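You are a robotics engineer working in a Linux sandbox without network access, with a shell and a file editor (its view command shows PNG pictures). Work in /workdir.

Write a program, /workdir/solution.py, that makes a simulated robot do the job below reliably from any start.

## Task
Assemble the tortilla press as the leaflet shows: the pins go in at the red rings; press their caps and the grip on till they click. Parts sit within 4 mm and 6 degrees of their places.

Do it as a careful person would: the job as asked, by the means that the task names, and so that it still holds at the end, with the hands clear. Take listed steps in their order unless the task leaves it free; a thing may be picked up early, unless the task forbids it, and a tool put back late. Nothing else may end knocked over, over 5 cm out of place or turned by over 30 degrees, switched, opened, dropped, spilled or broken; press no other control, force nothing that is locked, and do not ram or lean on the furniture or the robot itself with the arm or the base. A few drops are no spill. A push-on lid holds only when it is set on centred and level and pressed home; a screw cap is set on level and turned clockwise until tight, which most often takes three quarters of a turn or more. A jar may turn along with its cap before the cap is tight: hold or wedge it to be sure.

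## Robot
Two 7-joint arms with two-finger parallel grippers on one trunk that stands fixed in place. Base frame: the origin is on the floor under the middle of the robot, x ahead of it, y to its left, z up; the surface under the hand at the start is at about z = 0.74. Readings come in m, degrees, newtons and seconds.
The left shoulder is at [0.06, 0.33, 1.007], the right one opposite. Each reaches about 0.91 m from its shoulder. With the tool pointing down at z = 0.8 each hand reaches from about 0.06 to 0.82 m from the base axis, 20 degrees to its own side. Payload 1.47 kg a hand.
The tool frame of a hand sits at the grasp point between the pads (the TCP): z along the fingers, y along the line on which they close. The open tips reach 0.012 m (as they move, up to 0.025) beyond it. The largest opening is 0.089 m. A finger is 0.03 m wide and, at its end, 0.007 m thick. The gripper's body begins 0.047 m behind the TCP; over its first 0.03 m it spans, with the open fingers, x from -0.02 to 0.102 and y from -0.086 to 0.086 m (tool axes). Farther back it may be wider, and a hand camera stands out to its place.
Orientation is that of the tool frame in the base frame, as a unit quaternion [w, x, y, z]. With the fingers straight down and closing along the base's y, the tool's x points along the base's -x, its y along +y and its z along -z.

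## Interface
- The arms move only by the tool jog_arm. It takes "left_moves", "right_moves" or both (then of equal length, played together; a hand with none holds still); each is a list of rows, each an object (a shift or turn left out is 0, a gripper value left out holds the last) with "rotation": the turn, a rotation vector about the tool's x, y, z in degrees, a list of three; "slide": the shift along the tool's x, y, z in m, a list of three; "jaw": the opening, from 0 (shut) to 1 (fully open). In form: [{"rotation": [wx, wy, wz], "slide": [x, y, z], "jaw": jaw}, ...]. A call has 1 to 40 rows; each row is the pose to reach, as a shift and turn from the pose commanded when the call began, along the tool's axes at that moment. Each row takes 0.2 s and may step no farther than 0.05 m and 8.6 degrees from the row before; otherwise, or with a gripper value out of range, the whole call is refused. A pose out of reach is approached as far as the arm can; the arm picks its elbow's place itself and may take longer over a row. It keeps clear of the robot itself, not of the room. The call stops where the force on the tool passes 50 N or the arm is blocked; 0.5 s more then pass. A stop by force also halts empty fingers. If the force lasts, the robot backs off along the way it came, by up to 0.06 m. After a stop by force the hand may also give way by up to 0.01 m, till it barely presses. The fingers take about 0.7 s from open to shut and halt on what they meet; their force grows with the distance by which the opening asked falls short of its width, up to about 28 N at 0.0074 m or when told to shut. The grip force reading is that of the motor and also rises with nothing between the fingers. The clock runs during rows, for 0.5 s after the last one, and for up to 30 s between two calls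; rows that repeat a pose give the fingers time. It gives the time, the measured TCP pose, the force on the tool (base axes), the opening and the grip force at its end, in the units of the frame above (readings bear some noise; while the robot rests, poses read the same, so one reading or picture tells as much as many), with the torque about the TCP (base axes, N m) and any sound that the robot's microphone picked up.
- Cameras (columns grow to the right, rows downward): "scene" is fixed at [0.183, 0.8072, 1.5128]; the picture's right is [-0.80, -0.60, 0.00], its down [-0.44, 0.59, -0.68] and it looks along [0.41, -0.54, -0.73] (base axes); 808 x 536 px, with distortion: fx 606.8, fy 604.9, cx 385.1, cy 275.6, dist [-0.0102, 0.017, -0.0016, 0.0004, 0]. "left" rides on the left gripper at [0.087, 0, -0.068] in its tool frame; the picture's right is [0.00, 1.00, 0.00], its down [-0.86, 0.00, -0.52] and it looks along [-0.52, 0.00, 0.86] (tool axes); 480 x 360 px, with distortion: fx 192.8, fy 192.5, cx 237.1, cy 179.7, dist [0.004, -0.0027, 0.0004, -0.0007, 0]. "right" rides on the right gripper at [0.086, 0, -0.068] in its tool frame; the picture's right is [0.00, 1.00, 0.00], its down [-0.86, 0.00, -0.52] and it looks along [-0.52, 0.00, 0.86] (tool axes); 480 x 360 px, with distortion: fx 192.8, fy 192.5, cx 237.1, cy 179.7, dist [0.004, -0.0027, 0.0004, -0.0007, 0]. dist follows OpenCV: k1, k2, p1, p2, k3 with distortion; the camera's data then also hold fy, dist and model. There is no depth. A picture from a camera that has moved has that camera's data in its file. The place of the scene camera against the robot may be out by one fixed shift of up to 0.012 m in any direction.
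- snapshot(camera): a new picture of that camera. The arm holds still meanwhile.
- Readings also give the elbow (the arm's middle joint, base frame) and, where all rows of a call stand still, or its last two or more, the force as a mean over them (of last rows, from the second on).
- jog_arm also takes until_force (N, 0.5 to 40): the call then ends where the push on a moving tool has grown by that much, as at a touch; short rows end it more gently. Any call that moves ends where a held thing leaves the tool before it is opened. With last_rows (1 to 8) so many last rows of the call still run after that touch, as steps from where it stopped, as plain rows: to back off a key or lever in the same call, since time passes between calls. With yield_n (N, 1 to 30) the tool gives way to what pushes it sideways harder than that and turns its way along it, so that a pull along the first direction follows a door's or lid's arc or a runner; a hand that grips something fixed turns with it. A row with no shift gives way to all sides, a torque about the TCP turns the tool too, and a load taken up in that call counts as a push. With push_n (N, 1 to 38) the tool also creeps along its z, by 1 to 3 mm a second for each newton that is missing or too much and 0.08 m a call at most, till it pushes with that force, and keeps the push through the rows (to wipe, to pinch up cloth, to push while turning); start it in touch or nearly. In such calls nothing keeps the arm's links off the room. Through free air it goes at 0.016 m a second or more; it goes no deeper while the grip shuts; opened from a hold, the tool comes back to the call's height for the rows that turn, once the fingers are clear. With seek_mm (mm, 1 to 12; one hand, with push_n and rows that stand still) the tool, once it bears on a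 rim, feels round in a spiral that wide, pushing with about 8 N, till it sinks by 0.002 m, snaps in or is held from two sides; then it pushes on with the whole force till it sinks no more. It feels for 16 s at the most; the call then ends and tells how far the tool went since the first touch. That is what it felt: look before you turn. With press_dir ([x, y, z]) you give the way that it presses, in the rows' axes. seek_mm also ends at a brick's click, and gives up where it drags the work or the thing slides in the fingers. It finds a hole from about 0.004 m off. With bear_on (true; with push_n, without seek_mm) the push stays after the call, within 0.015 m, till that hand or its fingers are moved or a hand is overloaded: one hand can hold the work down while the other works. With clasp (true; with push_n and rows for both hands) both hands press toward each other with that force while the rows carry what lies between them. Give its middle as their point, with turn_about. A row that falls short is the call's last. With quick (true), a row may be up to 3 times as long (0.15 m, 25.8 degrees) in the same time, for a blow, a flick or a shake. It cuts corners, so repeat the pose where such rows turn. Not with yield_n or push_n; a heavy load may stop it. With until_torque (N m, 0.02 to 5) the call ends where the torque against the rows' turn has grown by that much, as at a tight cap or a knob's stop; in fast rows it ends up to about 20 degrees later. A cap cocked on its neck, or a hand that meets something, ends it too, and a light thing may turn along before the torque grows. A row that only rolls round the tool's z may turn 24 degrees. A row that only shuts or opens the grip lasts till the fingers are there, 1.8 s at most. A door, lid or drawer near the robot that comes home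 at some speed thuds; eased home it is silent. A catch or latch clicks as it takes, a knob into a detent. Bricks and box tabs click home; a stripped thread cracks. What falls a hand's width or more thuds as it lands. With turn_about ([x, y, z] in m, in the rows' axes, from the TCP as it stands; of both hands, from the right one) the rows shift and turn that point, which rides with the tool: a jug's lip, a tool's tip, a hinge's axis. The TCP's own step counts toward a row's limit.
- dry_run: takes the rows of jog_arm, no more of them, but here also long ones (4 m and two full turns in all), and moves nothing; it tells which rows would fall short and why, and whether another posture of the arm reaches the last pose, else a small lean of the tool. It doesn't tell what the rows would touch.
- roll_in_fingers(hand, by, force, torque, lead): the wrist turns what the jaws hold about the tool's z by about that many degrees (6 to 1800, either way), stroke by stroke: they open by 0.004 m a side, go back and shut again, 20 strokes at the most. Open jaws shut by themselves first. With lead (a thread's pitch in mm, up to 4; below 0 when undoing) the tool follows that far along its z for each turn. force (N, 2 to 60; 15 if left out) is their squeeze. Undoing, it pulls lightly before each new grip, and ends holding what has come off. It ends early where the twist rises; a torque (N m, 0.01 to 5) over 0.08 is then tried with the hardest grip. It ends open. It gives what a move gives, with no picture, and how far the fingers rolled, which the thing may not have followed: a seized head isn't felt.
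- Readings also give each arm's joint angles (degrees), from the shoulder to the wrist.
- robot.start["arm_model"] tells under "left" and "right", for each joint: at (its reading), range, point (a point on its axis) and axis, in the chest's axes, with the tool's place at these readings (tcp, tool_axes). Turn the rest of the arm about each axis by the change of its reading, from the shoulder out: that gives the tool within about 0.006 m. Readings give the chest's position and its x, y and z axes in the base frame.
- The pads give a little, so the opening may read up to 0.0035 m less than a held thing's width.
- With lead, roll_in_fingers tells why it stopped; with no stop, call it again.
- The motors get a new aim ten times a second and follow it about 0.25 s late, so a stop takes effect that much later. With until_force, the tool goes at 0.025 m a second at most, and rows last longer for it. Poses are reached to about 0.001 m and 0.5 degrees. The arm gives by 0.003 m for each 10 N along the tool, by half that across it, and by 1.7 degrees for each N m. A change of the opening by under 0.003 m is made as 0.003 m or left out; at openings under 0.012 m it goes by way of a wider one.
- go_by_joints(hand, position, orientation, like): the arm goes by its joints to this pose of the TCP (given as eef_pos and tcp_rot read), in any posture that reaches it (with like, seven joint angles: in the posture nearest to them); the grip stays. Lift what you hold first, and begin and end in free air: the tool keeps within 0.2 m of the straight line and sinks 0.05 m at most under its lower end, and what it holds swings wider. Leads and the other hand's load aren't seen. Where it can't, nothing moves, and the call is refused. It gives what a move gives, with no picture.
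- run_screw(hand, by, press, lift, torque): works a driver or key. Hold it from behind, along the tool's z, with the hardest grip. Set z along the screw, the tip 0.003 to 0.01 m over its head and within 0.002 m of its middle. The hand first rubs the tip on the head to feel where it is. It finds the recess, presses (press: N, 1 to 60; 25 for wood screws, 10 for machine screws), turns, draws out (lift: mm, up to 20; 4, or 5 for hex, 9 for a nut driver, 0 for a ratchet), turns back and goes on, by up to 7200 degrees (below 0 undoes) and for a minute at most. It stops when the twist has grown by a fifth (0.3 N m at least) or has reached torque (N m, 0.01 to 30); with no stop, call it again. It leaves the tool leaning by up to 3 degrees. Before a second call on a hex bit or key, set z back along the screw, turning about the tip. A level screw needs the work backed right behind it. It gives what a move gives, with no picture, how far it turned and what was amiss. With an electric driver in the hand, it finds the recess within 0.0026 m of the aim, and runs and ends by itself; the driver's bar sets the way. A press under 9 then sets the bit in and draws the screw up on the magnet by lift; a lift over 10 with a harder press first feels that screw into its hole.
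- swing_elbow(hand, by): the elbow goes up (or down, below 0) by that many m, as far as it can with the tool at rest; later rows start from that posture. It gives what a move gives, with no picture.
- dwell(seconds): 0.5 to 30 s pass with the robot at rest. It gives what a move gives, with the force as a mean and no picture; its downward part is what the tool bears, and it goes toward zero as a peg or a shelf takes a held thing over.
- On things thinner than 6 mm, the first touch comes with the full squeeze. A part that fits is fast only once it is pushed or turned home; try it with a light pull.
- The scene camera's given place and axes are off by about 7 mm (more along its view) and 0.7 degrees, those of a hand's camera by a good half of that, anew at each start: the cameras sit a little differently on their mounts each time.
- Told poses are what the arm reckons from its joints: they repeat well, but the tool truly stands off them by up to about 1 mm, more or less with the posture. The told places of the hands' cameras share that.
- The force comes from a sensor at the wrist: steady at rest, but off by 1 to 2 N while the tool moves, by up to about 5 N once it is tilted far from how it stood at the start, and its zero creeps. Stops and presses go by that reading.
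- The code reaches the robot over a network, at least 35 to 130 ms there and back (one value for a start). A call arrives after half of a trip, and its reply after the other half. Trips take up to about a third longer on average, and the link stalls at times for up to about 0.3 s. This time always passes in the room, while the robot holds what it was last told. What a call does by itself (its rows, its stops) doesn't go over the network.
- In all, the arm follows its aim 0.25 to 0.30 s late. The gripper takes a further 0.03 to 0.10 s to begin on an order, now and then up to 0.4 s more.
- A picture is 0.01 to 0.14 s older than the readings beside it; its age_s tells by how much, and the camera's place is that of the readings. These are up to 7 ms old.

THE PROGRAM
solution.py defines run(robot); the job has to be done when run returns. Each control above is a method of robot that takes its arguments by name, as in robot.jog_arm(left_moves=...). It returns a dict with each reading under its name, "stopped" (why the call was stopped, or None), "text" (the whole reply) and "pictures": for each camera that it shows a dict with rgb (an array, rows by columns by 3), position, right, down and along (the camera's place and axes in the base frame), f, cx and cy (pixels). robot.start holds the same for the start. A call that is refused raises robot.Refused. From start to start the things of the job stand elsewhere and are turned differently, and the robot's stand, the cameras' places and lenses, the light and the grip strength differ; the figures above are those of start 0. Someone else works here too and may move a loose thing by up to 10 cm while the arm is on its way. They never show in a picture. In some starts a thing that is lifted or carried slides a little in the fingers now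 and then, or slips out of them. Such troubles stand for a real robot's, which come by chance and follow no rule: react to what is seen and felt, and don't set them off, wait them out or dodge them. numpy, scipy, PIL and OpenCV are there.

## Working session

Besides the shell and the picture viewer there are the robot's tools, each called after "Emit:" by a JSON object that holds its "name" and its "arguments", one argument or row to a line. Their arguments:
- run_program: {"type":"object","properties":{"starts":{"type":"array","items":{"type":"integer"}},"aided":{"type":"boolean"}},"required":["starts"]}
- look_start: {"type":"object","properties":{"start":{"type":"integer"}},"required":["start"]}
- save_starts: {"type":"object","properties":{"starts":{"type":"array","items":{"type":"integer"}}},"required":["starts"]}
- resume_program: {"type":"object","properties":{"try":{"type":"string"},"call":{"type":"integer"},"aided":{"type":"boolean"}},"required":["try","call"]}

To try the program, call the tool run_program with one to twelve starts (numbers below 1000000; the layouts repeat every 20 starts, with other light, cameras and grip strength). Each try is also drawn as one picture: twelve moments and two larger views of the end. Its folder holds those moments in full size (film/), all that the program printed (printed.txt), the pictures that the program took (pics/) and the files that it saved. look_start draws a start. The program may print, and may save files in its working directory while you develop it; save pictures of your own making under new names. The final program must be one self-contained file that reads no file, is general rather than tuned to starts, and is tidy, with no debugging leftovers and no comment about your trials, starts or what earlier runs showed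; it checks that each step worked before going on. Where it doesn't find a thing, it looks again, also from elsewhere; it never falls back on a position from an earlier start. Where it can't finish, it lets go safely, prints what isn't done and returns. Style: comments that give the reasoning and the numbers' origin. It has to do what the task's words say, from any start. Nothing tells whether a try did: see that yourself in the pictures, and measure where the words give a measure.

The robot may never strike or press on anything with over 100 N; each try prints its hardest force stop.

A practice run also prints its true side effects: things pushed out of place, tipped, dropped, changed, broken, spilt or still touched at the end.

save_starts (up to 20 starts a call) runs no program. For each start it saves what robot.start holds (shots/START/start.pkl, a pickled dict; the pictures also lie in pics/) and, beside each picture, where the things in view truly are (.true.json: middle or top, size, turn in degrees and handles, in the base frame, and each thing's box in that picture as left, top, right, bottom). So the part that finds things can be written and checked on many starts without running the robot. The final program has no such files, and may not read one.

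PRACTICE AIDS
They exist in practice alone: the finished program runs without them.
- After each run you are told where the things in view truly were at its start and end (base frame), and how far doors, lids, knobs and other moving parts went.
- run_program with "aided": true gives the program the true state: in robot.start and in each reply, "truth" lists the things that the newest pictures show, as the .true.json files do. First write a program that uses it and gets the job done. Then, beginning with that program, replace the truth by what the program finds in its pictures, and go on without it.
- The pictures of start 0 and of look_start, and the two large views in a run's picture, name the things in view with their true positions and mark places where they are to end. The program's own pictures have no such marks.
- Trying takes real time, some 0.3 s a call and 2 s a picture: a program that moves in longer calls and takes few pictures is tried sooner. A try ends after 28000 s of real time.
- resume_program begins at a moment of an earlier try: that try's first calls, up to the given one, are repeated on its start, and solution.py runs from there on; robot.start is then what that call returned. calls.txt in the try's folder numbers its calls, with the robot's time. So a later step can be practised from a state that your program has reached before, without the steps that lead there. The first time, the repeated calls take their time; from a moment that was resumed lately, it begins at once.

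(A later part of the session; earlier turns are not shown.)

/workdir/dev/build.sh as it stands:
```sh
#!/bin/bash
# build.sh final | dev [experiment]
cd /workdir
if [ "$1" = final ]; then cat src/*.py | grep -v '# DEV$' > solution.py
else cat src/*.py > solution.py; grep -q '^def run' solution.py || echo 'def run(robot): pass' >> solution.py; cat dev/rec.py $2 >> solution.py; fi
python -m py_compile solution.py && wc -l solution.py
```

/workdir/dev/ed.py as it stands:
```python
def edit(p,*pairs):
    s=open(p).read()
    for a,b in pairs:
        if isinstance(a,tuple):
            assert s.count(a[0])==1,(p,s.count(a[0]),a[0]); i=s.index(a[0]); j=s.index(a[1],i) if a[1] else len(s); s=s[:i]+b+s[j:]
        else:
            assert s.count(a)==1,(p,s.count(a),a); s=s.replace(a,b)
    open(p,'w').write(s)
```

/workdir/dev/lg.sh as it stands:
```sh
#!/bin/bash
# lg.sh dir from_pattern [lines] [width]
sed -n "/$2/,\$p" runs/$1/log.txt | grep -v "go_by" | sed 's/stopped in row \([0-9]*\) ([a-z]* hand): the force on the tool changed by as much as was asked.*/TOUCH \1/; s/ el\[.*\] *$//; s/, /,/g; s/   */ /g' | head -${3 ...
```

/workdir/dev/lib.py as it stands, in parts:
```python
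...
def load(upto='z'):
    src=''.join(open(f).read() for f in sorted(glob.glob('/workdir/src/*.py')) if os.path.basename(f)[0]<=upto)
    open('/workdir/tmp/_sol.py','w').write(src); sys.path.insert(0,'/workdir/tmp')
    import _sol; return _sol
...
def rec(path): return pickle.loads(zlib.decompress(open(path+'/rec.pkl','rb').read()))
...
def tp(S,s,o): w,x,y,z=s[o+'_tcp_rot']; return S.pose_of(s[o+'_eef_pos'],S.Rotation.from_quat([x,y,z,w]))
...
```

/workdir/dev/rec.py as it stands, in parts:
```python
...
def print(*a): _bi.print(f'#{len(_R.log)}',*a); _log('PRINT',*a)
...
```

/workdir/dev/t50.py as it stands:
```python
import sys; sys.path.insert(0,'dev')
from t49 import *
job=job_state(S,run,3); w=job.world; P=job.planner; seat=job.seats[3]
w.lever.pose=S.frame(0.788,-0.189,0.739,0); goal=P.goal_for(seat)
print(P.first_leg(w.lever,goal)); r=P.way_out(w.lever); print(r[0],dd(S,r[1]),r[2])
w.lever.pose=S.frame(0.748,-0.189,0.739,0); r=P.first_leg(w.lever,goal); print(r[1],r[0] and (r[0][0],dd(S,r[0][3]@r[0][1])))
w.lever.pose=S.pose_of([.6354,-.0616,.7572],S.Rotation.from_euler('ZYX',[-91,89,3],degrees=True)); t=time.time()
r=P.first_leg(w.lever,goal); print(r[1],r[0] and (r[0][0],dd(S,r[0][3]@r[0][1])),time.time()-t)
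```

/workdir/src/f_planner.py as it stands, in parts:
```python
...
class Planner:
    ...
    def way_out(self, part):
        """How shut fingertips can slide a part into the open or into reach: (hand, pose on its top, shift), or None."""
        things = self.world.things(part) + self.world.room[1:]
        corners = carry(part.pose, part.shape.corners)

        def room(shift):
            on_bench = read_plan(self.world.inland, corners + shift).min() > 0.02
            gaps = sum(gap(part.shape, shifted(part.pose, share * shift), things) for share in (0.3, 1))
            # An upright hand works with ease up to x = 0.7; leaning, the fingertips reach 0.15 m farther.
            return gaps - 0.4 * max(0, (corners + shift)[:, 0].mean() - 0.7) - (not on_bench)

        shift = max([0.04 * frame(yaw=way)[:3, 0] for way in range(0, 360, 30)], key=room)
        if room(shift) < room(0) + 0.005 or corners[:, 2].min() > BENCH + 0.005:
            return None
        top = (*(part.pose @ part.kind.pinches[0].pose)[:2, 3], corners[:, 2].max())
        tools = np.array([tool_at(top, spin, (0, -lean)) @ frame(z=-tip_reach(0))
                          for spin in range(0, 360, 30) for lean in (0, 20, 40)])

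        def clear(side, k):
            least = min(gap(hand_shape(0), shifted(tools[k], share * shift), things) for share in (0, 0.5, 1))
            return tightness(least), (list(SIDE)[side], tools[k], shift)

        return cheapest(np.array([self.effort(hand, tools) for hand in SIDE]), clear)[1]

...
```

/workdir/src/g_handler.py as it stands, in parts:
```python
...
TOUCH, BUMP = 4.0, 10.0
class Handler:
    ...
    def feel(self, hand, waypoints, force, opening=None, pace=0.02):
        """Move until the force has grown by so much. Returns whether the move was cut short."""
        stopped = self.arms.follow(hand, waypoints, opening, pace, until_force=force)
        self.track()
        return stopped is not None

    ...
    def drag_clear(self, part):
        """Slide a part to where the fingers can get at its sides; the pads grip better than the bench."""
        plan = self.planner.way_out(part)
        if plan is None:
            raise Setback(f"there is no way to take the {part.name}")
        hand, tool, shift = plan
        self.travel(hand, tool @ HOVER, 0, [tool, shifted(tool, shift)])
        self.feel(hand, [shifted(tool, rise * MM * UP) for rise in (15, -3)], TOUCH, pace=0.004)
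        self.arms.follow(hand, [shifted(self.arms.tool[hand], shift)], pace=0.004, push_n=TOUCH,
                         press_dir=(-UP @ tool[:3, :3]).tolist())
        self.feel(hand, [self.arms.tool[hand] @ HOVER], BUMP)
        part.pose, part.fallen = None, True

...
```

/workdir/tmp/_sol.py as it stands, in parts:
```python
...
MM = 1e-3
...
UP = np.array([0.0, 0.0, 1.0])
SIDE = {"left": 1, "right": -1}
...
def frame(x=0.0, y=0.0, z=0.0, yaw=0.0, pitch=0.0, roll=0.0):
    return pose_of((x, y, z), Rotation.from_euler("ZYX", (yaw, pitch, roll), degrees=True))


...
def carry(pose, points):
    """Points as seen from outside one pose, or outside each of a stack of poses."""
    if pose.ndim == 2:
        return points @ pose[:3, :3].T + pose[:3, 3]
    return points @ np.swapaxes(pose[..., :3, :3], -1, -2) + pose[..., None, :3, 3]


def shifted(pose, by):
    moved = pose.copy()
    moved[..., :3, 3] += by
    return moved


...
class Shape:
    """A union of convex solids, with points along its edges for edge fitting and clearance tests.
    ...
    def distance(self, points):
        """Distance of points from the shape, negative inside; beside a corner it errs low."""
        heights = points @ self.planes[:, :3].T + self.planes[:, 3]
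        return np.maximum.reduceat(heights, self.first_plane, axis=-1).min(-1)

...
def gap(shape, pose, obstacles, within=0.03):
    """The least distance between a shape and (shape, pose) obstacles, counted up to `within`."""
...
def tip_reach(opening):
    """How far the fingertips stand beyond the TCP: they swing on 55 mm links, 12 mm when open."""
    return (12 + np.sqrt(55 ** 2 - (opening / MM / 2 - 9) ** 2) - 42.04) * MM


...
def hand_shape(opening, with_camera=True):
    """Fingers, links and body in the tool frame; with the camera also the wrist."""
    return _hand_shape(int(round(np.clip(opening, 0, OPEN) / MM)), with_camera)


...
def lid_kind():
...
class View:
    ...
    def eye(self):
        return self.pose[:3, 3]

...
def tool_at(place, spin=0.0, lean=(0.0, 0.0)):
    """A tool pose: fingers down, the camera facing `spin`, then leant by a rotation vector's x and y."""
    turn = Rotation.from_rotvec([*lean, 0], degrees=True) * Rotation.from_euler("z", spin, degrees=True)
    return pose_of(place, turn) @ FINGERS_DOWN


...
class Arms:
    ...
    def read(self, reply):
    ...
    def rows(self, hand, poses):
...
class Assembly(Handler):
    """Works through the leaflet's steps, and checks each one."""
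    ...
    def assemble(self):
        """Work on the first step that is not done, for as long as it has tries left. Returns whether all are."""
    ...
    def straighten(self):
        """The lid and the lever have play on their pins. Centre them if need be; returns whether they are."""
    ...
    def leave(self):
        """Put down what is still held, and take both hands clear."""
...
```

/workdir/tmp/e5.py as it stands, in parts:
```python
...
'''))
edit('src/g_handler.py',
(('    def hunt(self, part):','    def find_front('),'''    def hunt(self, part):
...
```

View /workdir/tmp/a.png

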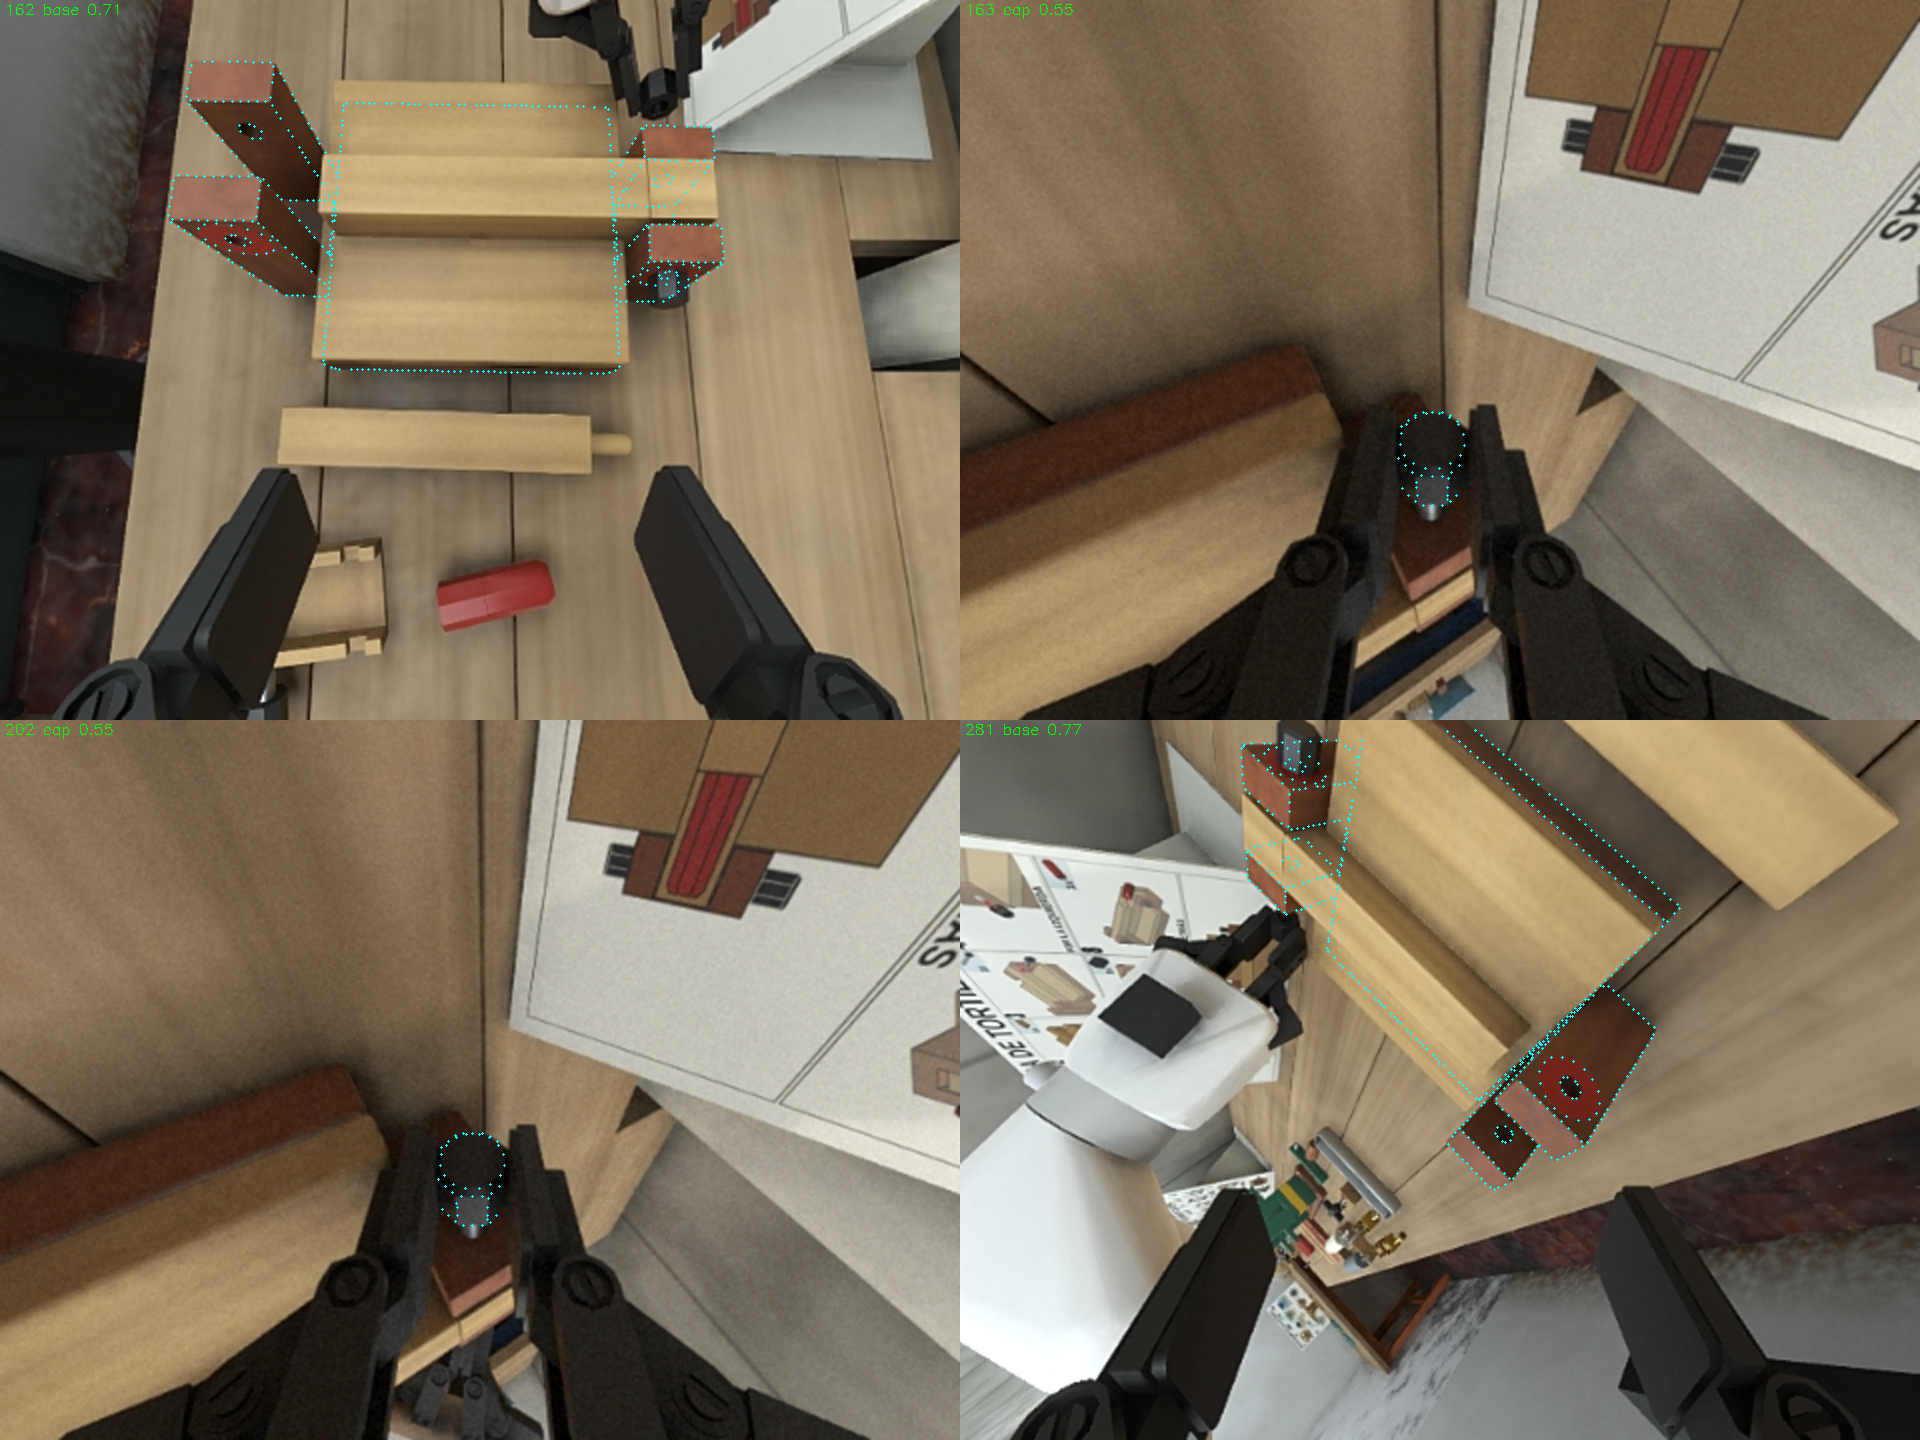

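```bash
cd /workdir; cat > dev/t52.py <<'E'
import sys; sys.path.insert(0,'dev')
from lib import *
S=load('h'); inv=np.linalg.inv
lid=S.lid_kind().shape
out=[]
for d in sorted(glob.glob('runs/01[1258]_*')+glob.glob('runs/02[789]_*')):
    cache='tmp/rub_'+d[5:]+'.pkl'
    if not os.path.exists(cache):
        if not os.path.exists(d+'/state3.pkl'): continue
        s1,s2,s3=[pickle.load(open(f'{d}/state{k}.pkl','rb')) for k in (1,2,3)]; log=rec(d)[1]; fits=pickle.load(open(d+'/fits.pkl','rb')); rows=[]
        rel=inv(s2['parts'][0][0])@s2['parts'][1][0]
        for n in range(s1['call']+1,s3['call']+1):
            name,k,r=log[n-1]
            if name!='jog_arm' or isinstance(r,str): continue
            base=[f[5] for f in fits if f[3]=='base' and f[0]<=n+3 and f[4]>.4][-1]
            for h in S.SIDE:
                if h+'_moves' in k: rows.append((n,h,n>s2['call'],inv(base@rel)@tp(S,r,h),tp(S,r,h),r[h+'_width'],r.get(h+'_mean force',r[h+'_force']),r['stopped'],k.get('until_force'),base))
        pickle.dump(rows,open(cache,'wb'))
    for n,h,cap,T,W,width,F,stopped,uf,base in pickle.load(open(cache,'rb')):
        if not 0.018<width<0.023 or uf!=10 or abs(T[2,3])>0.06 or abs(T[1,3]-.116)>.03: continue
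        sh=S.hand_shape(width); g=S.gap(sh,T,[(lid,np.eye(4))]); lp=lid.points; p=S.carry(inv(T),lp); p=p[sh.distance(p).argmin()]*1000
        roll=np.degrees(np.arctan2(T[1,2],-T[2,2]))
        if cap: print(d[5:],n,h[0],'cap' if cap else 'pin','roll',round(roll),'gap',round(g*1000,1),(np.abs(p)-(0,width*500,0)).round(),np.round(np.array(F)@base[:3,:3],1))
E
python dev/t52.py | sort -k8 -n | head -50
```

```text
011_start50 158 l cap roll 14 gap 2.1 [12.  9. 20.] [ 0.1  0.5 -0.1]
027_start1120 143 l cap roll 15 gap 2.5 [12. 10. 19.] [-0.   0.7  0.5]
028_start94 135 r cap roll 0 gap 2.5 [13. 10. 27.] [ 0.1 -0.1 -0.3]
012_start55 124 l cap roll 15 gap 2.7 [12. 10. 28.] [ 1.6  0.6 -0.3]
027_start1071 128 l cap roll 16 gap 2.7 [11. 10. 21.] [ 0.1 -0.1  0.2]
011_start40 130 l cap roll 15 gap 2.8 [10. 10. 21.] [-0.   0.1 -0.1]
015_start74 140 r cap roll 16 gap 2.9 [ 7. 11. 21.] [-0.1 -0.1 -0.1]
027_start1047 152 l cap roll 14 gap 2.9 [11. 10. 21.] [-1.6  1.6  0.9]
028_start101 139 r cap roll 16 gap 3.0 [ 9. 11. 19.] [-0.3 -0.1  0. ]
028_start96 137 l cap roll 15 gap 3.1 [11. 11. 19.] [-0.3 -0.   0.2]
015_start71 128 l cap roll 15 gap 3.3 [16. 11. 27.] [-0.1  0.5  0.4]
018_start80 147 l cap roll 15 gap 3.5 [ 6. 11. 22.] [-0.2  1.5 -0.4]
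028_start100 136 l cap roll 15 gap 3.6 [10. 12. 22.] [ 0.1 -0.3  0.2]
012_start59 134 l cap roll 15 gap 3.7 [17. 12. 29.] [ 0.7 -1.4 -0. ]
018_start87 159 l cap roll 15 gap 3.7 [12. 12. 20.] [ 0.1  0.3 -0.7]
027_start1024 131 l cap roll 1 gap 3.7 [13. 12. 29.] [-0.5 -0.1  0.1]
027_start1090 155 l cap roll 15 gap 3.8 [10. 12. 22.] [-0.2  0.4  1. ]
015_start69 141 l cap roll 15 gap 4.1 [ 9. 12. 22.] [ 0.5 -0.4 -0.2]
018_start85 135 l cap roll 15 gap 4.1 [12. 12. 21.] [-0.  -0.2  0.4]
029_start99 159 l cap roll 30 gap 4.1 [12. 15. 16.] [-0.1 -0.9  2.9]
011_start45 135 l cap roll 15 gap 4.2 [19. 12. 29.] [-0.1  0.2 -0.2]
011_start47 188 l cap roll 16 gap 4.2 [ 8. 12. 22.] [0.  0.  0.3]
012_start62 211 l cap roll 15 gap 4.3 [11. 12. 21.] [-0.1  0.4  0.5]
027_start1155 245 l cap roll 15 gap 4.4 [10. 12. 21.] [ 0.3  0.2 -0.4]
011_start43 139 l cap roll 14 gap 4.6 [17. 13. 30.] [ 0.1 -0.6  0. ]
011_start49 143 l cap roll 15 gap 4.6 [ 9. 12. 21.] [-0.5  0.2  0.3]
012_start54 144 r cap roll 0 gap 4.6 [ 3. 12. 30.] [ 0.1 -0.1  0.3]
015_start73 135 l cap roll 15 gap 4.6 [17. 13. 29.] [ 0.  -0.1 -0.3]
027_start1155 127 l cap roll 15 gap 4.6 [18. 13. 30.] [0.3 0.5 0.2]
028_start93 132 l cap roll 14 gap 4.6 [19. 12. 28.] [ 0.6  0.2 -0.2]
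028_start98 157 l cap roll 15 gap 4.6 [12. 13. 20.] [ 0.1 -0.1  0.3]
011_start41 211 r cap roll 15 gap 4.7 [19. 13. 28.] [ 0.   0.3 -0.2]
012_start56 128 l cap roll 15 gap 4.7 [11. 13. 23.] [-0.1  0.5 -0.4]
012_start66 132 l cap roll 16 gap 4.7 [ 8. 13. 22.] [0.5 1.2 0.5]
028_start103 159 l cap roll 16 gap 4.7 [11. 13. 20.] [ 0.1 -0.4 -0.1]
011_start44 147 l cap roll 0 gap 4.8 [15. 12. 28.] [-0.1 -0.2  0. ]
018_start81 139 r cap roll 15 gap 4.8 [11. 13. 20.] [-0.3  0.1  0.1]
018_start90 133 l cap roll 16 gap 4.8 [ 9. 13. 22.] [ 0.1 -0.1 -0.5]
015_start75 124 l cap roll 1 gap 4.9 [11. 12. 26.] [ 0.1 -0.6  0.1]
018_start83 146 l cap roll 15 gap 4.9 [ 5. 12. 22.] [ 0.2  0.5 -0.1]
027_start1034 140 r cap roll 0 gap 4.9 [ 3. 12. 29.] [0.3 0.3 0.2]
027_start1059 140 l cap roll 15 gap 5.0 [10. 13. 22.] [ 0.3 -0.4 -0.5]
028_start92 147 l cap roll 16 gap 5.0 [11. 13. 20.] [ 0.7  0.1 -0.1]
012_start64 144 l cap roll 15 gap 5.1 [19. 13. 28.] [ 0.4 -0.1  0.2]
018_start84 128 l cap roll 0 gap 5.2 [11. 13. 30.] [-0.   0.2 -0.8]
028_start102 148 l cap roll 15 gap 5.2 [ 8. 13. 22.] [-0.2 -0.3 -0.4]
029_start99 278 l cap roll 15 gap 5.2 [19. 13. 29.] [-0.  -0.3  0.3]
012_start52 145 l cap roll 14 gap 5.3 [13. 16. 19.] [-0.  -0.1 -0.2]
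012_start53 119 l cap roll 15 gap 5.3 [10. 14. 23.] [-0.2  0.  -0.4]
018_start91 137 l cap roll 15 gap 5.3 [20. 14. 30.] [ 0.4  0.3 -0.1]
```

```bash
cd /workdir; cat > dev/t53.py <<'E'
import sys; sys.path.insert(0,'dev')
from lib import *
S=load('h'); inv=np.linalg.inv
lid=S.lid_kind().shape
for cache in sorted(glob.glob('tmp/rub_*.pkl')):
    rows=[]
    for n,h,cap,T,W,width,F,stopped,uf,base in pickle.load(open(cache,'rb')):
        roll=np.degrees(np.arctan2(T[1,2],-T[2,2]))
        if not 0.018<width<0.023 or abs(T[2,3])>0.06 or abs(T[1,3]-.116)>.03 or abs(T[0,3])>0.11 or abs(roll)<22 or cap: continue
        sh=S.hand_shape(width); g=S.gap(sh,T,[(lid,np.eye(4))]); lp=lid.points; p=S.carry(inv(T),lp); p=p[sh.distance(p).argmin()]*1000
        print(cache[8:-4],n,h[0],'x',round(T[0,3]*1000),'roll',round(roll),'gap',round(g*1000,1),(np.abs(p)-(0,width*500,0)).round(),np.round(np.array(F)@base[:3,:3],1),bool(stopped))
E
python dev/t53.py | head -70; grep -c . /dev/null; ls start0/pics pics 2>/dev/null | head -20
```

```text
011_start40 75 l x 96 roll 30 gap 3.5 [ 2. 11. 20.] [ 1.5 -0.   2.7] False
011_start40 77 l x 91 roll 30 gap 4.2 [ 8. 14. 17.] [-2.1 -0.8  3.6] True
011_start46 75 r x 96 roll 30 gap 5.1 [ 2. 13. 20.] [ 3.6 -2.1  1.8] False
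011_start46 77 r x 92 roll 30 gap 5.1 [ 7. 15. 18.] [-3.1  1.1  1. ] True
011_start47 121 r x 93 roll 30 gap 4.6 [ 5. 15. 18.] [ 1.  -0.4 -2.1] False
011_start47 123 r x 93 roll 30 gap 4.9 [ 6. 15. 18.] [-0.3 -0.9 -1.7] True
011_start49 76 r x 94 roll 30 gap 4.1 [ 5. 15. 17.] [1.  0.6 0.7] False
011_start49 78 r x 86 roll 30 gap 3.7 [10. 13. 17.] [-0.  -0.7  0.4] True
011_start51 73 r x 95 roll 30 gap 4.7 [ 5. 15. 18.] [0.7 1.3 1.9] False
011_start51 75 r x 94 roll 30 gap 4.4 [ 6. 15. 17.] [-1.2  1.5  1.9] True
012_start55 72 r x 95 roll 30 gap 4.8 [ 4. 15. 18.] [ 0.4 -0.2  0.3] False
012_start55 74 r x 81 roll 30 gap 3.9 [16. 12. 17.] [-1.6  0.1 -0.2] True
012_start58 83 r x 98 roll 30 gap 4.3 [ 0. 12. 21.] [ 0.1 -0.4 -1. ] False
012_start58 85 r x 92 roll 30 gap 4.3 [ 6. 12. 20.] [-1.9  1.8 -1.2] True
012_start59 75 r x 97 roll 30 gap 4.6 [ 3. 16. 17.] [-1.4  1.3  0.3] True
012_start59 77 r x 95 roll 30 gap 4.2 [ 5. 15. 17.] [-2.7 -0.8  2.5] True
012_start66 75 r x 91 roll 30 gap 5.4 [ 8. 16. 18.] [-0.3 -2.9 -0.9] False
012_start66 77 r x 64 roll 30 gap 5.0 [13. 14. 18.] [-0.2 -2.9 -0.8] False
012_start67 72 r x 94 roll 30 gap 5.0 [ 5. 16. 18.] [1.8 0.7 2.7] False
012_start67 74 r x 91 roll 30 gap 4.9 [ 9. 15. 18.] [-1.6  0.4  2.8] True
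015_start69 83 r x 93 roll 30 gap 5.2 [ 6. 15. 18.] [-0.  -0.8 -0.4] False
015_start69 85 r x 66 roll 30 gap 4.3 [12. 13. 18.] [-0.2 -0.2 -3.1] False
015_start71 76 r x 100 roll 30 gap 3.9 [ 2. 12. 21.] [ 0.4 -0.5  0.6] True
015_start71 78 r x 99 roll 30 gap 4.1 [ 1. 12. 20.] [ 0.1 -0.5  0.4] True
015_start75 83 r x 91 roll 30 gap 5.2 [ 8. 16. 19.] [ 0.4  0.2 -0.3] False
015_start75 85 r x 64 roll 30 gap 5.3 [13. 14. 18.] [ 0.4 -0.2 -1.1] False
015_start77 90 r x 102 roll 30 gap 4.6 [ 3. 15. 18.] [-0.2 -2.1  1. ] True
015_start77 92 r x 108 roll 30 gap 5.0 [ 9. 15. 18.] [ 0.3 -1.9  0.3] False
015_start77 93 r x 96 roll 30 gap 4.2 [ 3. 16. 17.] [ 3.2 -2.7 -0.8] False
015_start77 95 r x 85 roll 30 gap 2.5 [12. 14. 15.] [-2.9 -0.5 -1.6] True
015_start78 80 r x 97 roll 30 gap 5.1 [ 3. 17. 18.] [3.  0.5 0.6] False
015_start78 82 r x 95 roll 30 gap 4.6 [ 6. 16. 17.] [-0.7  0.6  1. ] True
015_start79 78 r x 94 roll 30 gap 3.1 [ 4. 11. 20.] [ 0.1 -1.4 -0.1] False
015_start79 80 r x 71 roll 30 gap 3.2 [19. 11. 16.] [-0.4 -2.   0.7] True
018_start80 105 r x 89 roll 30 gap 2.5 [ 9. 14. 15.] [-0.5  0.3 -0.6] False
018_start80 107 r x 63 roll 30 gap 3.1 [13. 13. 15.] [ 2.5 -0.3  0.1] False
018_start86 78 r x 94 roll 30 gap 4.0 [ 4. 12. 20.] [1.  0.1 0. ] False
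018_start86 80 r x 65 roll 30 gap 3.5 [16. 12. 17.] [ 0.6  0.7 -0.2] False
018_start87 90 r x 96 roll 30 gap 4.8 [ 1. 16. 18.] [ 4.3 -2.3 -1.6] False
018_start87 92 r x 93 roll 29 gap 4.5 [ 0. 16. 18.] [-1.4  2.3 -2.9] True
018_start91 88 r x 106 roll 29 gap 4.4 [ 9. 12. 20.] [ 0.4  0.1 -0.5] True
027_start1047 86 r x 93 roll 30 gap 5.7 [ 6. 16. 19.] [-0.1  0.1  0.5] False
027_start1047 88 r x 91 roll 30 gap 5.3 [ 8. 16. 18.] [-0.8 -0.6  0.9] True
027_start1059 80 r x 95 roll 30 gap 5.2 [ 4. 16. 18.] [ 2.6 -1.4  1.6] False
027_start1059 82 r x 87 roll 30 gap 4.1 [12. 16. 16.] [-2.3  0.3  2. ] True
027_start1071 78 r x 101 roll 30 gap 4.6 [ 2. 15. 19.] [ 1.1 -0.7 -0.4] True
027_start1115 80 r x 104 roll 30 gap 4.0 [ 6. 14. 17.] [-0.1 -0.7 -0.9] True
027_start1120 92 r x 104 roll 30 gap 6.0 [ 5. 16. 19.] [-0.6  1.   0.4] True
027_start1155 75 r x 93 roll 30 gap 4.7 [ 5. 15. 18.] [-0.1 -1.3 -1. ] False
027_start1155 77 r x 89 roll 30 gap 4.1 [ 8. 14. 17.] [-0.8 -0.5  0.4] True
027_start89 80 r x 95 roll 30 gap 4.4 [ 4. 15. 18.] [0.  0.4 0.5] True
027_start89 82 r x 91 roll 30 gap 3.9 [ 8. 15. 17.] [-0.1  0.   0.9] True
028_start100 92 r x 95 roll 30 gap 4.2 [ 3. 16. 17.] [-1.2  1.1  0.1] True
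028_start100 94 r x 91 roll 30 gap 3.4 [ 6. 14. 17.] [-2.2  0.8  0.9] True
028_start95 80 r x 94 roll 30 gap 3.1 [ 5. 13. 17.] [-0.4  0.2 -0.2] False
028_start95 82 r x 66 roll 30 gap 2.9 [11. 11. 16.] [-0.7  0.1 -0.1] False
028_start96 87 r x 104 roll 30 gap 4.6 [ 5. 15. 18.] [ 1.8 -1.  -0.1] True
028_start97 92 r x 94 roll 29 gap 4.2 [ 5. 16. 17.] [ 2.1 -0.9  2.3] False
028_start97 94 r x 90 roll 29 gap 4.1 [ 7. 14. 17.] [-0.2 -1.   1.8] True
028_start98 93 r x 99 roll 30 gap 5.0 [ 1. 16. 18.] [-0.6  1.3  0.4] True
028_start99 75 r x 95 roll 30 gap 3.7 [ 5. 14. 17.] [ 2.1 -2.1  0. ] False
028_start99 77 r x 92 roll 31 gap 3.2 [ 8. 15. 16.] [-3.   0.8  0.2] True
029_start99 100 r x 94 roll 30 gap 3.8 [ 6. 14. 17.] [ 2.1 -1.3  1.4] False
029_start99 102 r x 90 roll 30 gap 2.9 [10. 14. 16.] [-2.3 -0.4  1.5] True
0
pics:

start0/pics:
000_left.json
000_left.png
000_right.json
000_right.png
000_scene.json
000_scene.png
```

```bash
cd /workdir; cat > dev/resume.py <<'E'
# resume.py RUN STEP [setup code]: writes tmp/resume_exp.py, which carries on from the state that RUN saved before STEP
import sys,pickle,zlib,base64
raw=open(f'runs/{sys.argv[1]}/state{sys.argv[2]}.pkl','rb').read(); st=pickle.loads(raw); setup=sys.argv[3] if len(sys.argv)>3 else 'pass'
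open('tmp/resume_exp.py','w').write(f"""
import base64 as _b64
def _experiment(robot):
    st=_pk.loads(_zl.decompress(_b64.b64decode({base64.b64encode(zlib.compress(raw,9))!r})))
    robot.start=dict(robot.dwell(seconds=0.5)); robot.start['pictures']={{h:robot.snapshot(camera=h)['pictures'][h] for h in SIDE}}
    job=Assembly(robot); w=job.world
    for p,(T,k) in zip(w.parts+[w.rest],st['parts']): p.pose,p.front_known,p.last_pose=T,k,T
    w.mounted=[w.parts[k] for k in st['mounted']]
    for h,(o,wd) in st['cams'].items(): job.cameras[h].offset,job.cameras[h].wood=o,wd
    w.room=[(Shape(s,spacing=0.02 if k==2 else 1),T) for k,(s,T) in enumerate(st['room'])]; w.inland,w.bare=st['inland']*np.float32(MM),st['bare']*np.float32(MM)
    for seat in job.seats[:st['step']]: seat.checked=seat.clicked=True
    {setup}
    print('RESULT',job.assemble() and job.straighten()); job.leave()
""")
print('call',st['call'])
E
python dev/resume.py 028_start99 3 "w.put(w.lever,frame(0.788,-0.189,0.739,0)); w.lever.fallen=True; w.lever.front_known=False"; dev/build.sh dev tmp/resume_exp.py; sed -n 212,219p runs/028_start99/calls.txt | cut -c1-150
```

```text
call 162
2498 solution.py
212 523.3 s snapshot
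213 528.6 s dry_run
214 532.1 s jog_arm
215 533.7 s jog_arm
216 533.8 s snapshot
217 535.5 s jog_arm
218 535.7 s dry_run
219 540.8 s jog_arm
```

Emit:
{"name": "resume_program", "arguments": {
  "try": "028_start99",
  "call": 215
}}

```text
start 99: the program ran to its end; ended at 1225 s after 296 calls; force stops 0; side effects: none; picture: runs/030_start99/film.png
truly, at the start (base frame, m): press base middle [0.66, 0.096, 0.796], turned -91.0 degrees; press lid middle [0.606, 0.394, 0.763], turned -59.0 degrees; press lever middle [0.649, -0.045, 0.754], turned -92.0 degrees; hinge pin middle [0.533, -0.151, 0.76], turned -84.0 degrees; hinge pin middle [0.586, -0.145, 0.76], turned -84.0 degrees; lever grip middle [0.673, -0.139, 0.752], turned -77.0 degrees; end cap middle [0.621, -0.251, 0.751], turned 42.0 degrees; end cap middle [0.571, -0.238, 0.751], turned 26.0 degrees; pin rest middle [0.559, -0.143, 0.75], turned -84.0 degrees
truly, at the end (base frame, m): press base middle [0.661, 0.097, 0.796], turned -91.0 degrees; press lid middle [0.681, 0.098, 0.793], turned -91.0 degrees; press lever middle [0.638, 0.099, 0.831], turned -91.0 degrees; hinge pin middle [0.544, 0.098, 0.83], turned -104.0 degrees; hinge pin middle [0.776, 0.093, 0.794], turned 179.0 degrees; lever grip middle [0.756, 0.096, 0.831], turned -91.0 degrees; end cap middle [0.545, 0.153, 0.83], turned 0.0 degrees; end cap middle [0.778, 0.148, 0.794], turned 179.0 degrees; brass wing nut middle [0.485, 0.685, 0.75], turned -90.0 degrees; pressure knob middle [0.61, 0.695, 0.779], turned -90.0 degrees; drip pan middle [0.625, 0.605, 0.752], turned 0.0 degrees; lower bearing middle [0.485, 0.76, 0.753], turned -90.0 degrees; upper bearing middle [0.547, 0.76, 0.775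], turned -90.0 degrees; parts board middle [0.61, 0.755, 0.758], turned -90.0 degrees; coil spring middle [0.61, 0.765, 0.761], turned -90.0 degrees; lower bearing middle [0.485, 0.83, 0.753], turned -90.0 degrees
#79 lever: the lever cannot be taken the right way
#292 RESULT True
#296 calls 296 real 1017 cpu 38
```

```bash
cd /workdir; dev/lg.sh 030_start99 "STEP lever" 150 150 | grep -v "snap\|jog [LR]" | cut -c1-130 | head -100
```

```text
STEP lever
 FIND_FRONT lever
 # 4 t537 jog 10.0 R [773.1,-155.4,890.5] -180/20 w88.7 F[-0.45,0.29,0.11] 
 # 7 t541 jog 10.0 R [696.8,-154.6,880.0] -180/20 w88.7 F[-0.57,0.36,-0.14] 
 fit lever 0.46 [2.2,-0.1,0.2] [-0.0,0.0,0.9]
 fit lever 0.53 [-1.0,0.4,0.4] [0.0,-0.0,-1.0]
 signs 0.53 0.83
 DRAG_CLEAR lever
 # 9 t543 jog 10.0 R [697.2,-154.4,891.3] -180/20 w88.7 F[-0.55,0.34,-0.13] 
 # 12 t549 jog 10.0 R [765.9,-186.9,831.9] -180/20 w0.0 F[-0.44,0.2,0.16] 
 # 13 t552 jog 4.0 R [782.5,-185.2,792.7] -180/20 w0.0 F[-0.6,0.1,0.2] TOUCH 14
 # 15 t558 jog 10.0 R [732.3,-165.1,813.5] -180/20 w0.0 F[-0.52,0.23,0.01] 
 LOCATE lever
 # 16 t563 jog 10.0 R [732.0,-165.2,902.6] -180/20 w0.0 F[-0.62,0.15,-0.04] 
 fit lever 0.75 [0.3,0.3,0.5] [-0.1,-1.4,-0.2]
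 FALLEN True 0.035 [806.0,-121.5,739.8] ypr [-0.0,-1.0,-0.0] 0.75
 FIND_FRONT lever
 # 28 t585 jog 10.0 R [715.3,-87.4,880.3] -180/20 w88.7 F[-0.51,0.12,0.2] 
 fit lever 0.57 [-0.8,-0.3,0.2] [-0.0,0.0,-0.1]
 fit lever 0.47 [0.0,0.0,0.1] [0.0,-0.0,-0.0]
 signs 0.57 0.63
 DRAG_CLEAR lever
 # 30 t587 jog 10.0 R [715.3,-87.3,891.0] -180/20 w88.7 F[-0.58,0.12,0.0] 
 # 33 t597 jog 10.0 R [761.3,-118.7,820.2] 120/40 w0.0 F[-0.5,0.08,0.0] 
 # 34 t601 jog 4.0 R [789.3,-118.3,794.0] 120/40 w0.0 F[-0.8,-0.2,0.9] TOUCH 14
 # 36 t607 jog 10.0 R [740.1,-153.1,824.6] 120/40 w0.0 F[-0.5,0.14,0.0] 
 LOCATE lever
 # 37 t611 jog 10.0 R [740.2,-153.7,903.3] 120/40 w0.0 F[-0.48,0.21,0.0] 
 fit lever 0.63 [-0.2,0.2,1.6] [3.2,-1.3,0.3]
 FALLEN True 0.035 [787.6,-154.2,739.1] ypr [-2.0,-2.0,0.0] 0.6
 FIND_FRONT lever
 # 49 t640 jog 10.0 R [772.3,-119.9,878.1] 180/20 w88.7 F[-0.39,0.15,0.01] 
 fit lever 0.69 [-0.5,-0.3,-0.0] [-0.0,0.0,0.1]
 fit lever 0.62 [0.0,0.4,0.0] [0.0,-0.0,-0.0]
 signs 0.69 0.47
 DRAG_CLEAR lever
 # 51 t642 jog 10.0 R [772.6,-120.0,891.5] 180/20 w88.7 F[-0.6,0.18,-0.09] 
 # 54 t652 jog 10.0 R [742.5,-151.6,820.4] 120/40 w0.0 F[-0.4,0.14,0.09] 
 # 55 t655 jog 4.0 R [771.5,-151.7,794.1] 120/40 w0.0 F[-0.5,0.3,0.6] TOUCH 13
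 # 57 t661 jog 10.0 R [707.3,-171.8,819.3] 120/40 w0.0 F[-0.68,0.17,0.17] 
 LOCATE lever
 # 58 t666 jog 10.0 R [707.6,-171.3,902.4] 120/40 w0.0 F[-0.53,0.17,-0.03] 
 fit lever 0.66 [-0.7,-0.4,0.6] [0.1,0.8,-0.1]
 FALLEN True 0.035 [781.7,-167.8,740.3] ypr [-1.0,-0.0,0.0] 0.66
 FIND_FRONT lever
 # 71 t696 jog 10.0 R [766.3,-132.7,878.9] -180/20 w88.7 F[-0.59,0.27,0.11] 
 fit lever 0.65 [-0.0,-0.1,-0.1] [-0.0,0.0,0.0]
 fit lever 0.60 [-0.0,0.0,-0.0] [0.0,-0.0,-0.1]
 signs 0.65 0.58
 DRAG_CLEAR lever
 # 73 t698 jog 10.0 R [766.3,-133.1,891.7] -180/20 w88.7 F[-0.63,0.07,-0.16] 
 # 76 t704 jog 10.0 R [757.4,-165.3,833.4] -180/20 w0.0 F[-0.55,0.1,0.0] 
 # 77 t707 jog 4.0 R [774.1,-164.3,796.1] -180/20 w0.0 F[-0.9,0.3,0.3] TOUCH 13
 # 79 t713 jog 10.0 R [737.9,-199.5,834.8] -180/20 w0.0 F[-0.58,0.21,-0.07] 
PRINT lever: the lever cannot be taken the right way
 LOCATE lever
 # 80 t717 jog 10.0 R [737.9,-199.6,903.2] -180/20 w0.0 F[-0.69,0.06,0.06] 
 fit lever 0.66 [0.3,0.0,0.4] [-0.5,-0.9,-0.3]
 FALLEN True 0.035 [764.9,-200.3,740.3] ypr [-1.0,-1.0,0.0] 0.66
 FIND_FRONT lever
 # 93 t748 jog 10.0 R [749.1,-166.1,879.4] 180/20 w88.7 F[-0.65,0.26,0.0] 
 fit lever 0.58 [0.1,-0.3,-0.2] [0.0,0.0,0.1]
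 fit lever 0.56 [0.0,0.0,-0.1] [-0.0,-0.0,-0.0]
 signs 0.58 0.33
 PLAN lever right [764.2,-208.7,773.4] -91/30 -> [615.1,96.0,850.2] 180/30 final
 PICK lever
 # 95 t749 jog 10.0 R [749.5,-165.7,891.1] 180/20 w88.7 F[-0.73,0.03,0.04] 
 # 98 t760 jog 10.0 R [762.4,-231.3,812.7] -91/30 w44.7 F[-0.68,0.25,-0.13] 
 fit lever 0.79 [0.3,0.0,-0.4] [-0.0,0.0,-0.2]
 # 100 t763 jog 10.0 R [764.2,-208.3,773.2] -91/30 w44.7 F[-0.39,0.28,-0.07] 
 # 102 t771 jog 10.0 R [764.3,-208.4,907.9] -91/30 w36.0 F[-0.57,0.29,-1.09] 
 # 105 t779 jog 10.0 R [615.6,96.0,896.5] 179/30 w36.0 F[-0.58,0.18,-0.75] 
 fit base 0.59 [1.4,0.9,-0.4] [0.1,-0.1,0.1]
 fit lever 0.68 [2.0,0.8,-0.2] [-0.1,-0.1,-0.1]
 sight [46.1,0.7,0.6]
 GUIDE [46.1,0.7,0.6]
 # 109 t788 jog 4.0 R [615.8,96.7,856.0] 180/30 w36.0 F[-0.37,0.6,-0.71] 
 short 6.0
 fit base 0.61 [0.0,-0.2,-1.1] [0.1,-0.0,-0.1]
 fit lever 0.66 [0.6,0.2,-0.6] [-0.1,-0.1,0.1]
 sight [6.1,0.8,0.3]
 # 111 t790 jog 4.0 R [615.0,97.0,850.1] 180/30 w36.0 F[-0.5,0.05,0.3] TOUCH 6
 short 0.2
 # 113 t795 jog 10.0 R [592.4,97.3,889.2] 180/30 w40.8 F[-0.46,0.15,0.17] 
 EXAMINE [0.2,0.2,0.3]
 # 117 t802 jog 10.0 R [592.3,96.8,902.9] 180/30 w40.8 F[-0.56,0.21,0.37] 
 fit base 0.79 [-1.8,-0.3,0.1] [-0.1,0.2,-0.2]
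 fit lid 0.68 [-1.3,0.2,-0.4] [0.2,-0.1,0.0]
 fit lever 0.51 [0.2,-0.3,-0.5] [-0.2,0.0,0.6]
 fit lever 0.56 [-0.6,0.0,-0.9] [-0.8,1.7,0.7]
 fit lever 0.51 [-0.0,0.0,-0.1] [-0.0,0.0,0.0]
 fit lever 0.40 [-0.1,-0.0,-0.0] [-0.0,0.0,-0.1]
 signs 0.51 0.42
DONE lever [-0.5 0.3 0.6]
STEP lever's pin
```

```bash
cd /workdir; grep -E "^  # (13|14|15|34|35|36|55|56|57|77|78|79) " runs/030_start99/log.txt | cut -c1-330; python dev/show.py runs/030_start99 1.3 3 8 19 29 40 61 83
```

```text
  # 13 t552 jog 4.0  R [782.5, -185.2, 792.7] -180/20 w0.0 F[-0.6, 0.1, 0.2] stopped in row 14 (right hand): the force on the tool changed by as much as was asked; the commanded pose now lies on the row's line, as far along as the tool got
  # 14 t556 jog   R [747.7, -165.1, 771.1] -180/20 w0.0 F[-0.51, 0.3, -0.07] el[0.31, -0.29, 1.16] 
  # 15 t558 jog 10.0  R [732.3, -165.1, 813.5] -180/20 w0.0 F[-0.52, 0.23, 0.01] 
  # 34 t601 jog 4.0  R [789.3, -118.3, 794.0] 120/40 w0.0 F[-0.8, -0.2, 0.9] stopped in row 14 (right hand): the force on the tool changed by as much as was asked; the commanded pose now lies on the row's line, as far along as the tool got
  # 35 t604 jog   R [770.7, -151.7, 794.1] 120/41 w0.0 F[0.76, 1.75, 3.97] el[0.3, -0.23, 1.16] 
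  # 36 t607 jog 10.0  R [740.1, -153.1, 824.6] 120/40 w0.0 F[-0.5, 0.14, 0.0] 
  # 55 t655 jog 4.0  R [771.5, -151.7, 794.1] 120/40 w0.0 F[-0.5, 0.3, 0.6] stopped in row 13 (right hand): the force on the tool changed by as much as was asked; the commanded pose now lies on the row's line, as far along as the tool got
  # 56 t658 jog   R [736.6, -170.8, 785.0] 120/40 w0.0 F[-0.47, 0.1, 0.09] el[0.28, -0.23, 1.18] 
  # 57 t661 jog 10.0  R [707.3, -171.8, 819.3] 120/40 w0.0 F[-0.68, 0.17, 0.17] 
  # 77 t707 jog 4.0  R [774.1, -164.3, 796.1] -180/20 w0.0 F[-0.9, 0.3, 0.3] stopped in row 13 (right hand): the force on the tool changed by as much as was asked; the commanded pose now lies on the row's line, as far along as the tool got
  # 78 t710 jog   R [754.2, -199.6, 796.0] 180/20 w0.0 F[-0.42, 0.74, 3.42] el[0.3, -0.3, 1.17] 
  # 79 t713 jog 10.0  R [737.9, -199.5, 834.8] -180/20 w0.0 F[-0.58, 0.21, -0.07] 
```

View /workdir/tmp/a.png

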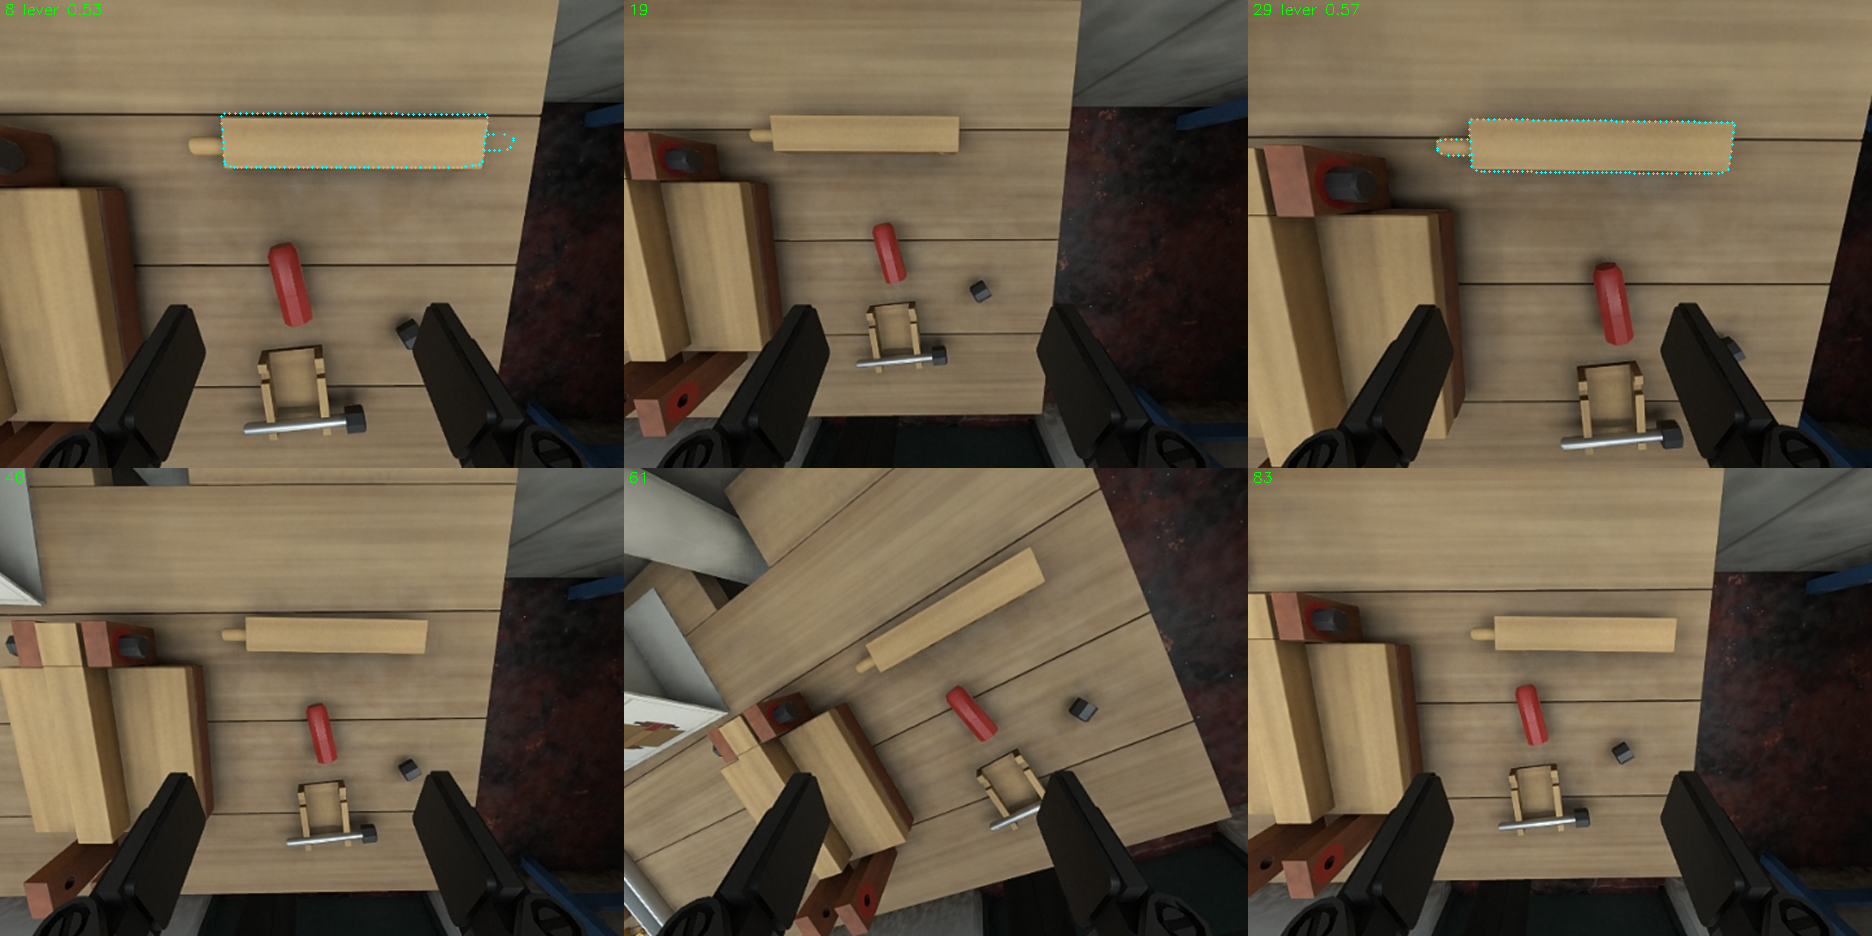

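```bash
cd /workdir; cat > tmp/e1.py <<'E'
import sys; sys.path.insert(0,'dev')
from ed import edit
edit('src/f_planner.py',
('''        tools = np.array([tool_at(top, spin, (0, -lean)) @ frame(z=-tip_reach(0))
                          for spin in range(0, 360, 30) for lean in (0, 20, 40)])
''','''        tools = np.array([tool_at((0, 0, 0), spin, (0, -lean)) for spin in range(0, 360, 30) for lean in (0, 20, 40)])
        lowest = [tips[tips[:, 2] < tips[:, 2].min() + MM].mean(0) for tips in carry(tools, hand_shape(0).corners)]
        tools = shifted(tools, top - np.array(lowest))
'''))
edit('src/g_handler.py',
('''        self.feel(hand, [shifted(tool, rise * MM * UP) for rise in (15, -3)], TOUCH, pace=0.004)
''','''        self.feel(hand, [shifted(tool, rise * MM * UP) for rise in (8, -3)], TOUCH, pace=0.004)
'''))
E
python tmp/e1.py; awk 'length>120' src/*.py; python dev/t50.py;  dev/build.sh dev tmp/resume_exp.py
```

```text
(None, False)
right [783, -195, 794] 120/40 [-0.03464102 -0.02        0.        ]
True ('right', '[615, 96, 850] 180/30')
False ('right', '[510, 318, 778] -60/50') 2.1673390865325928
2499 solution.py
```

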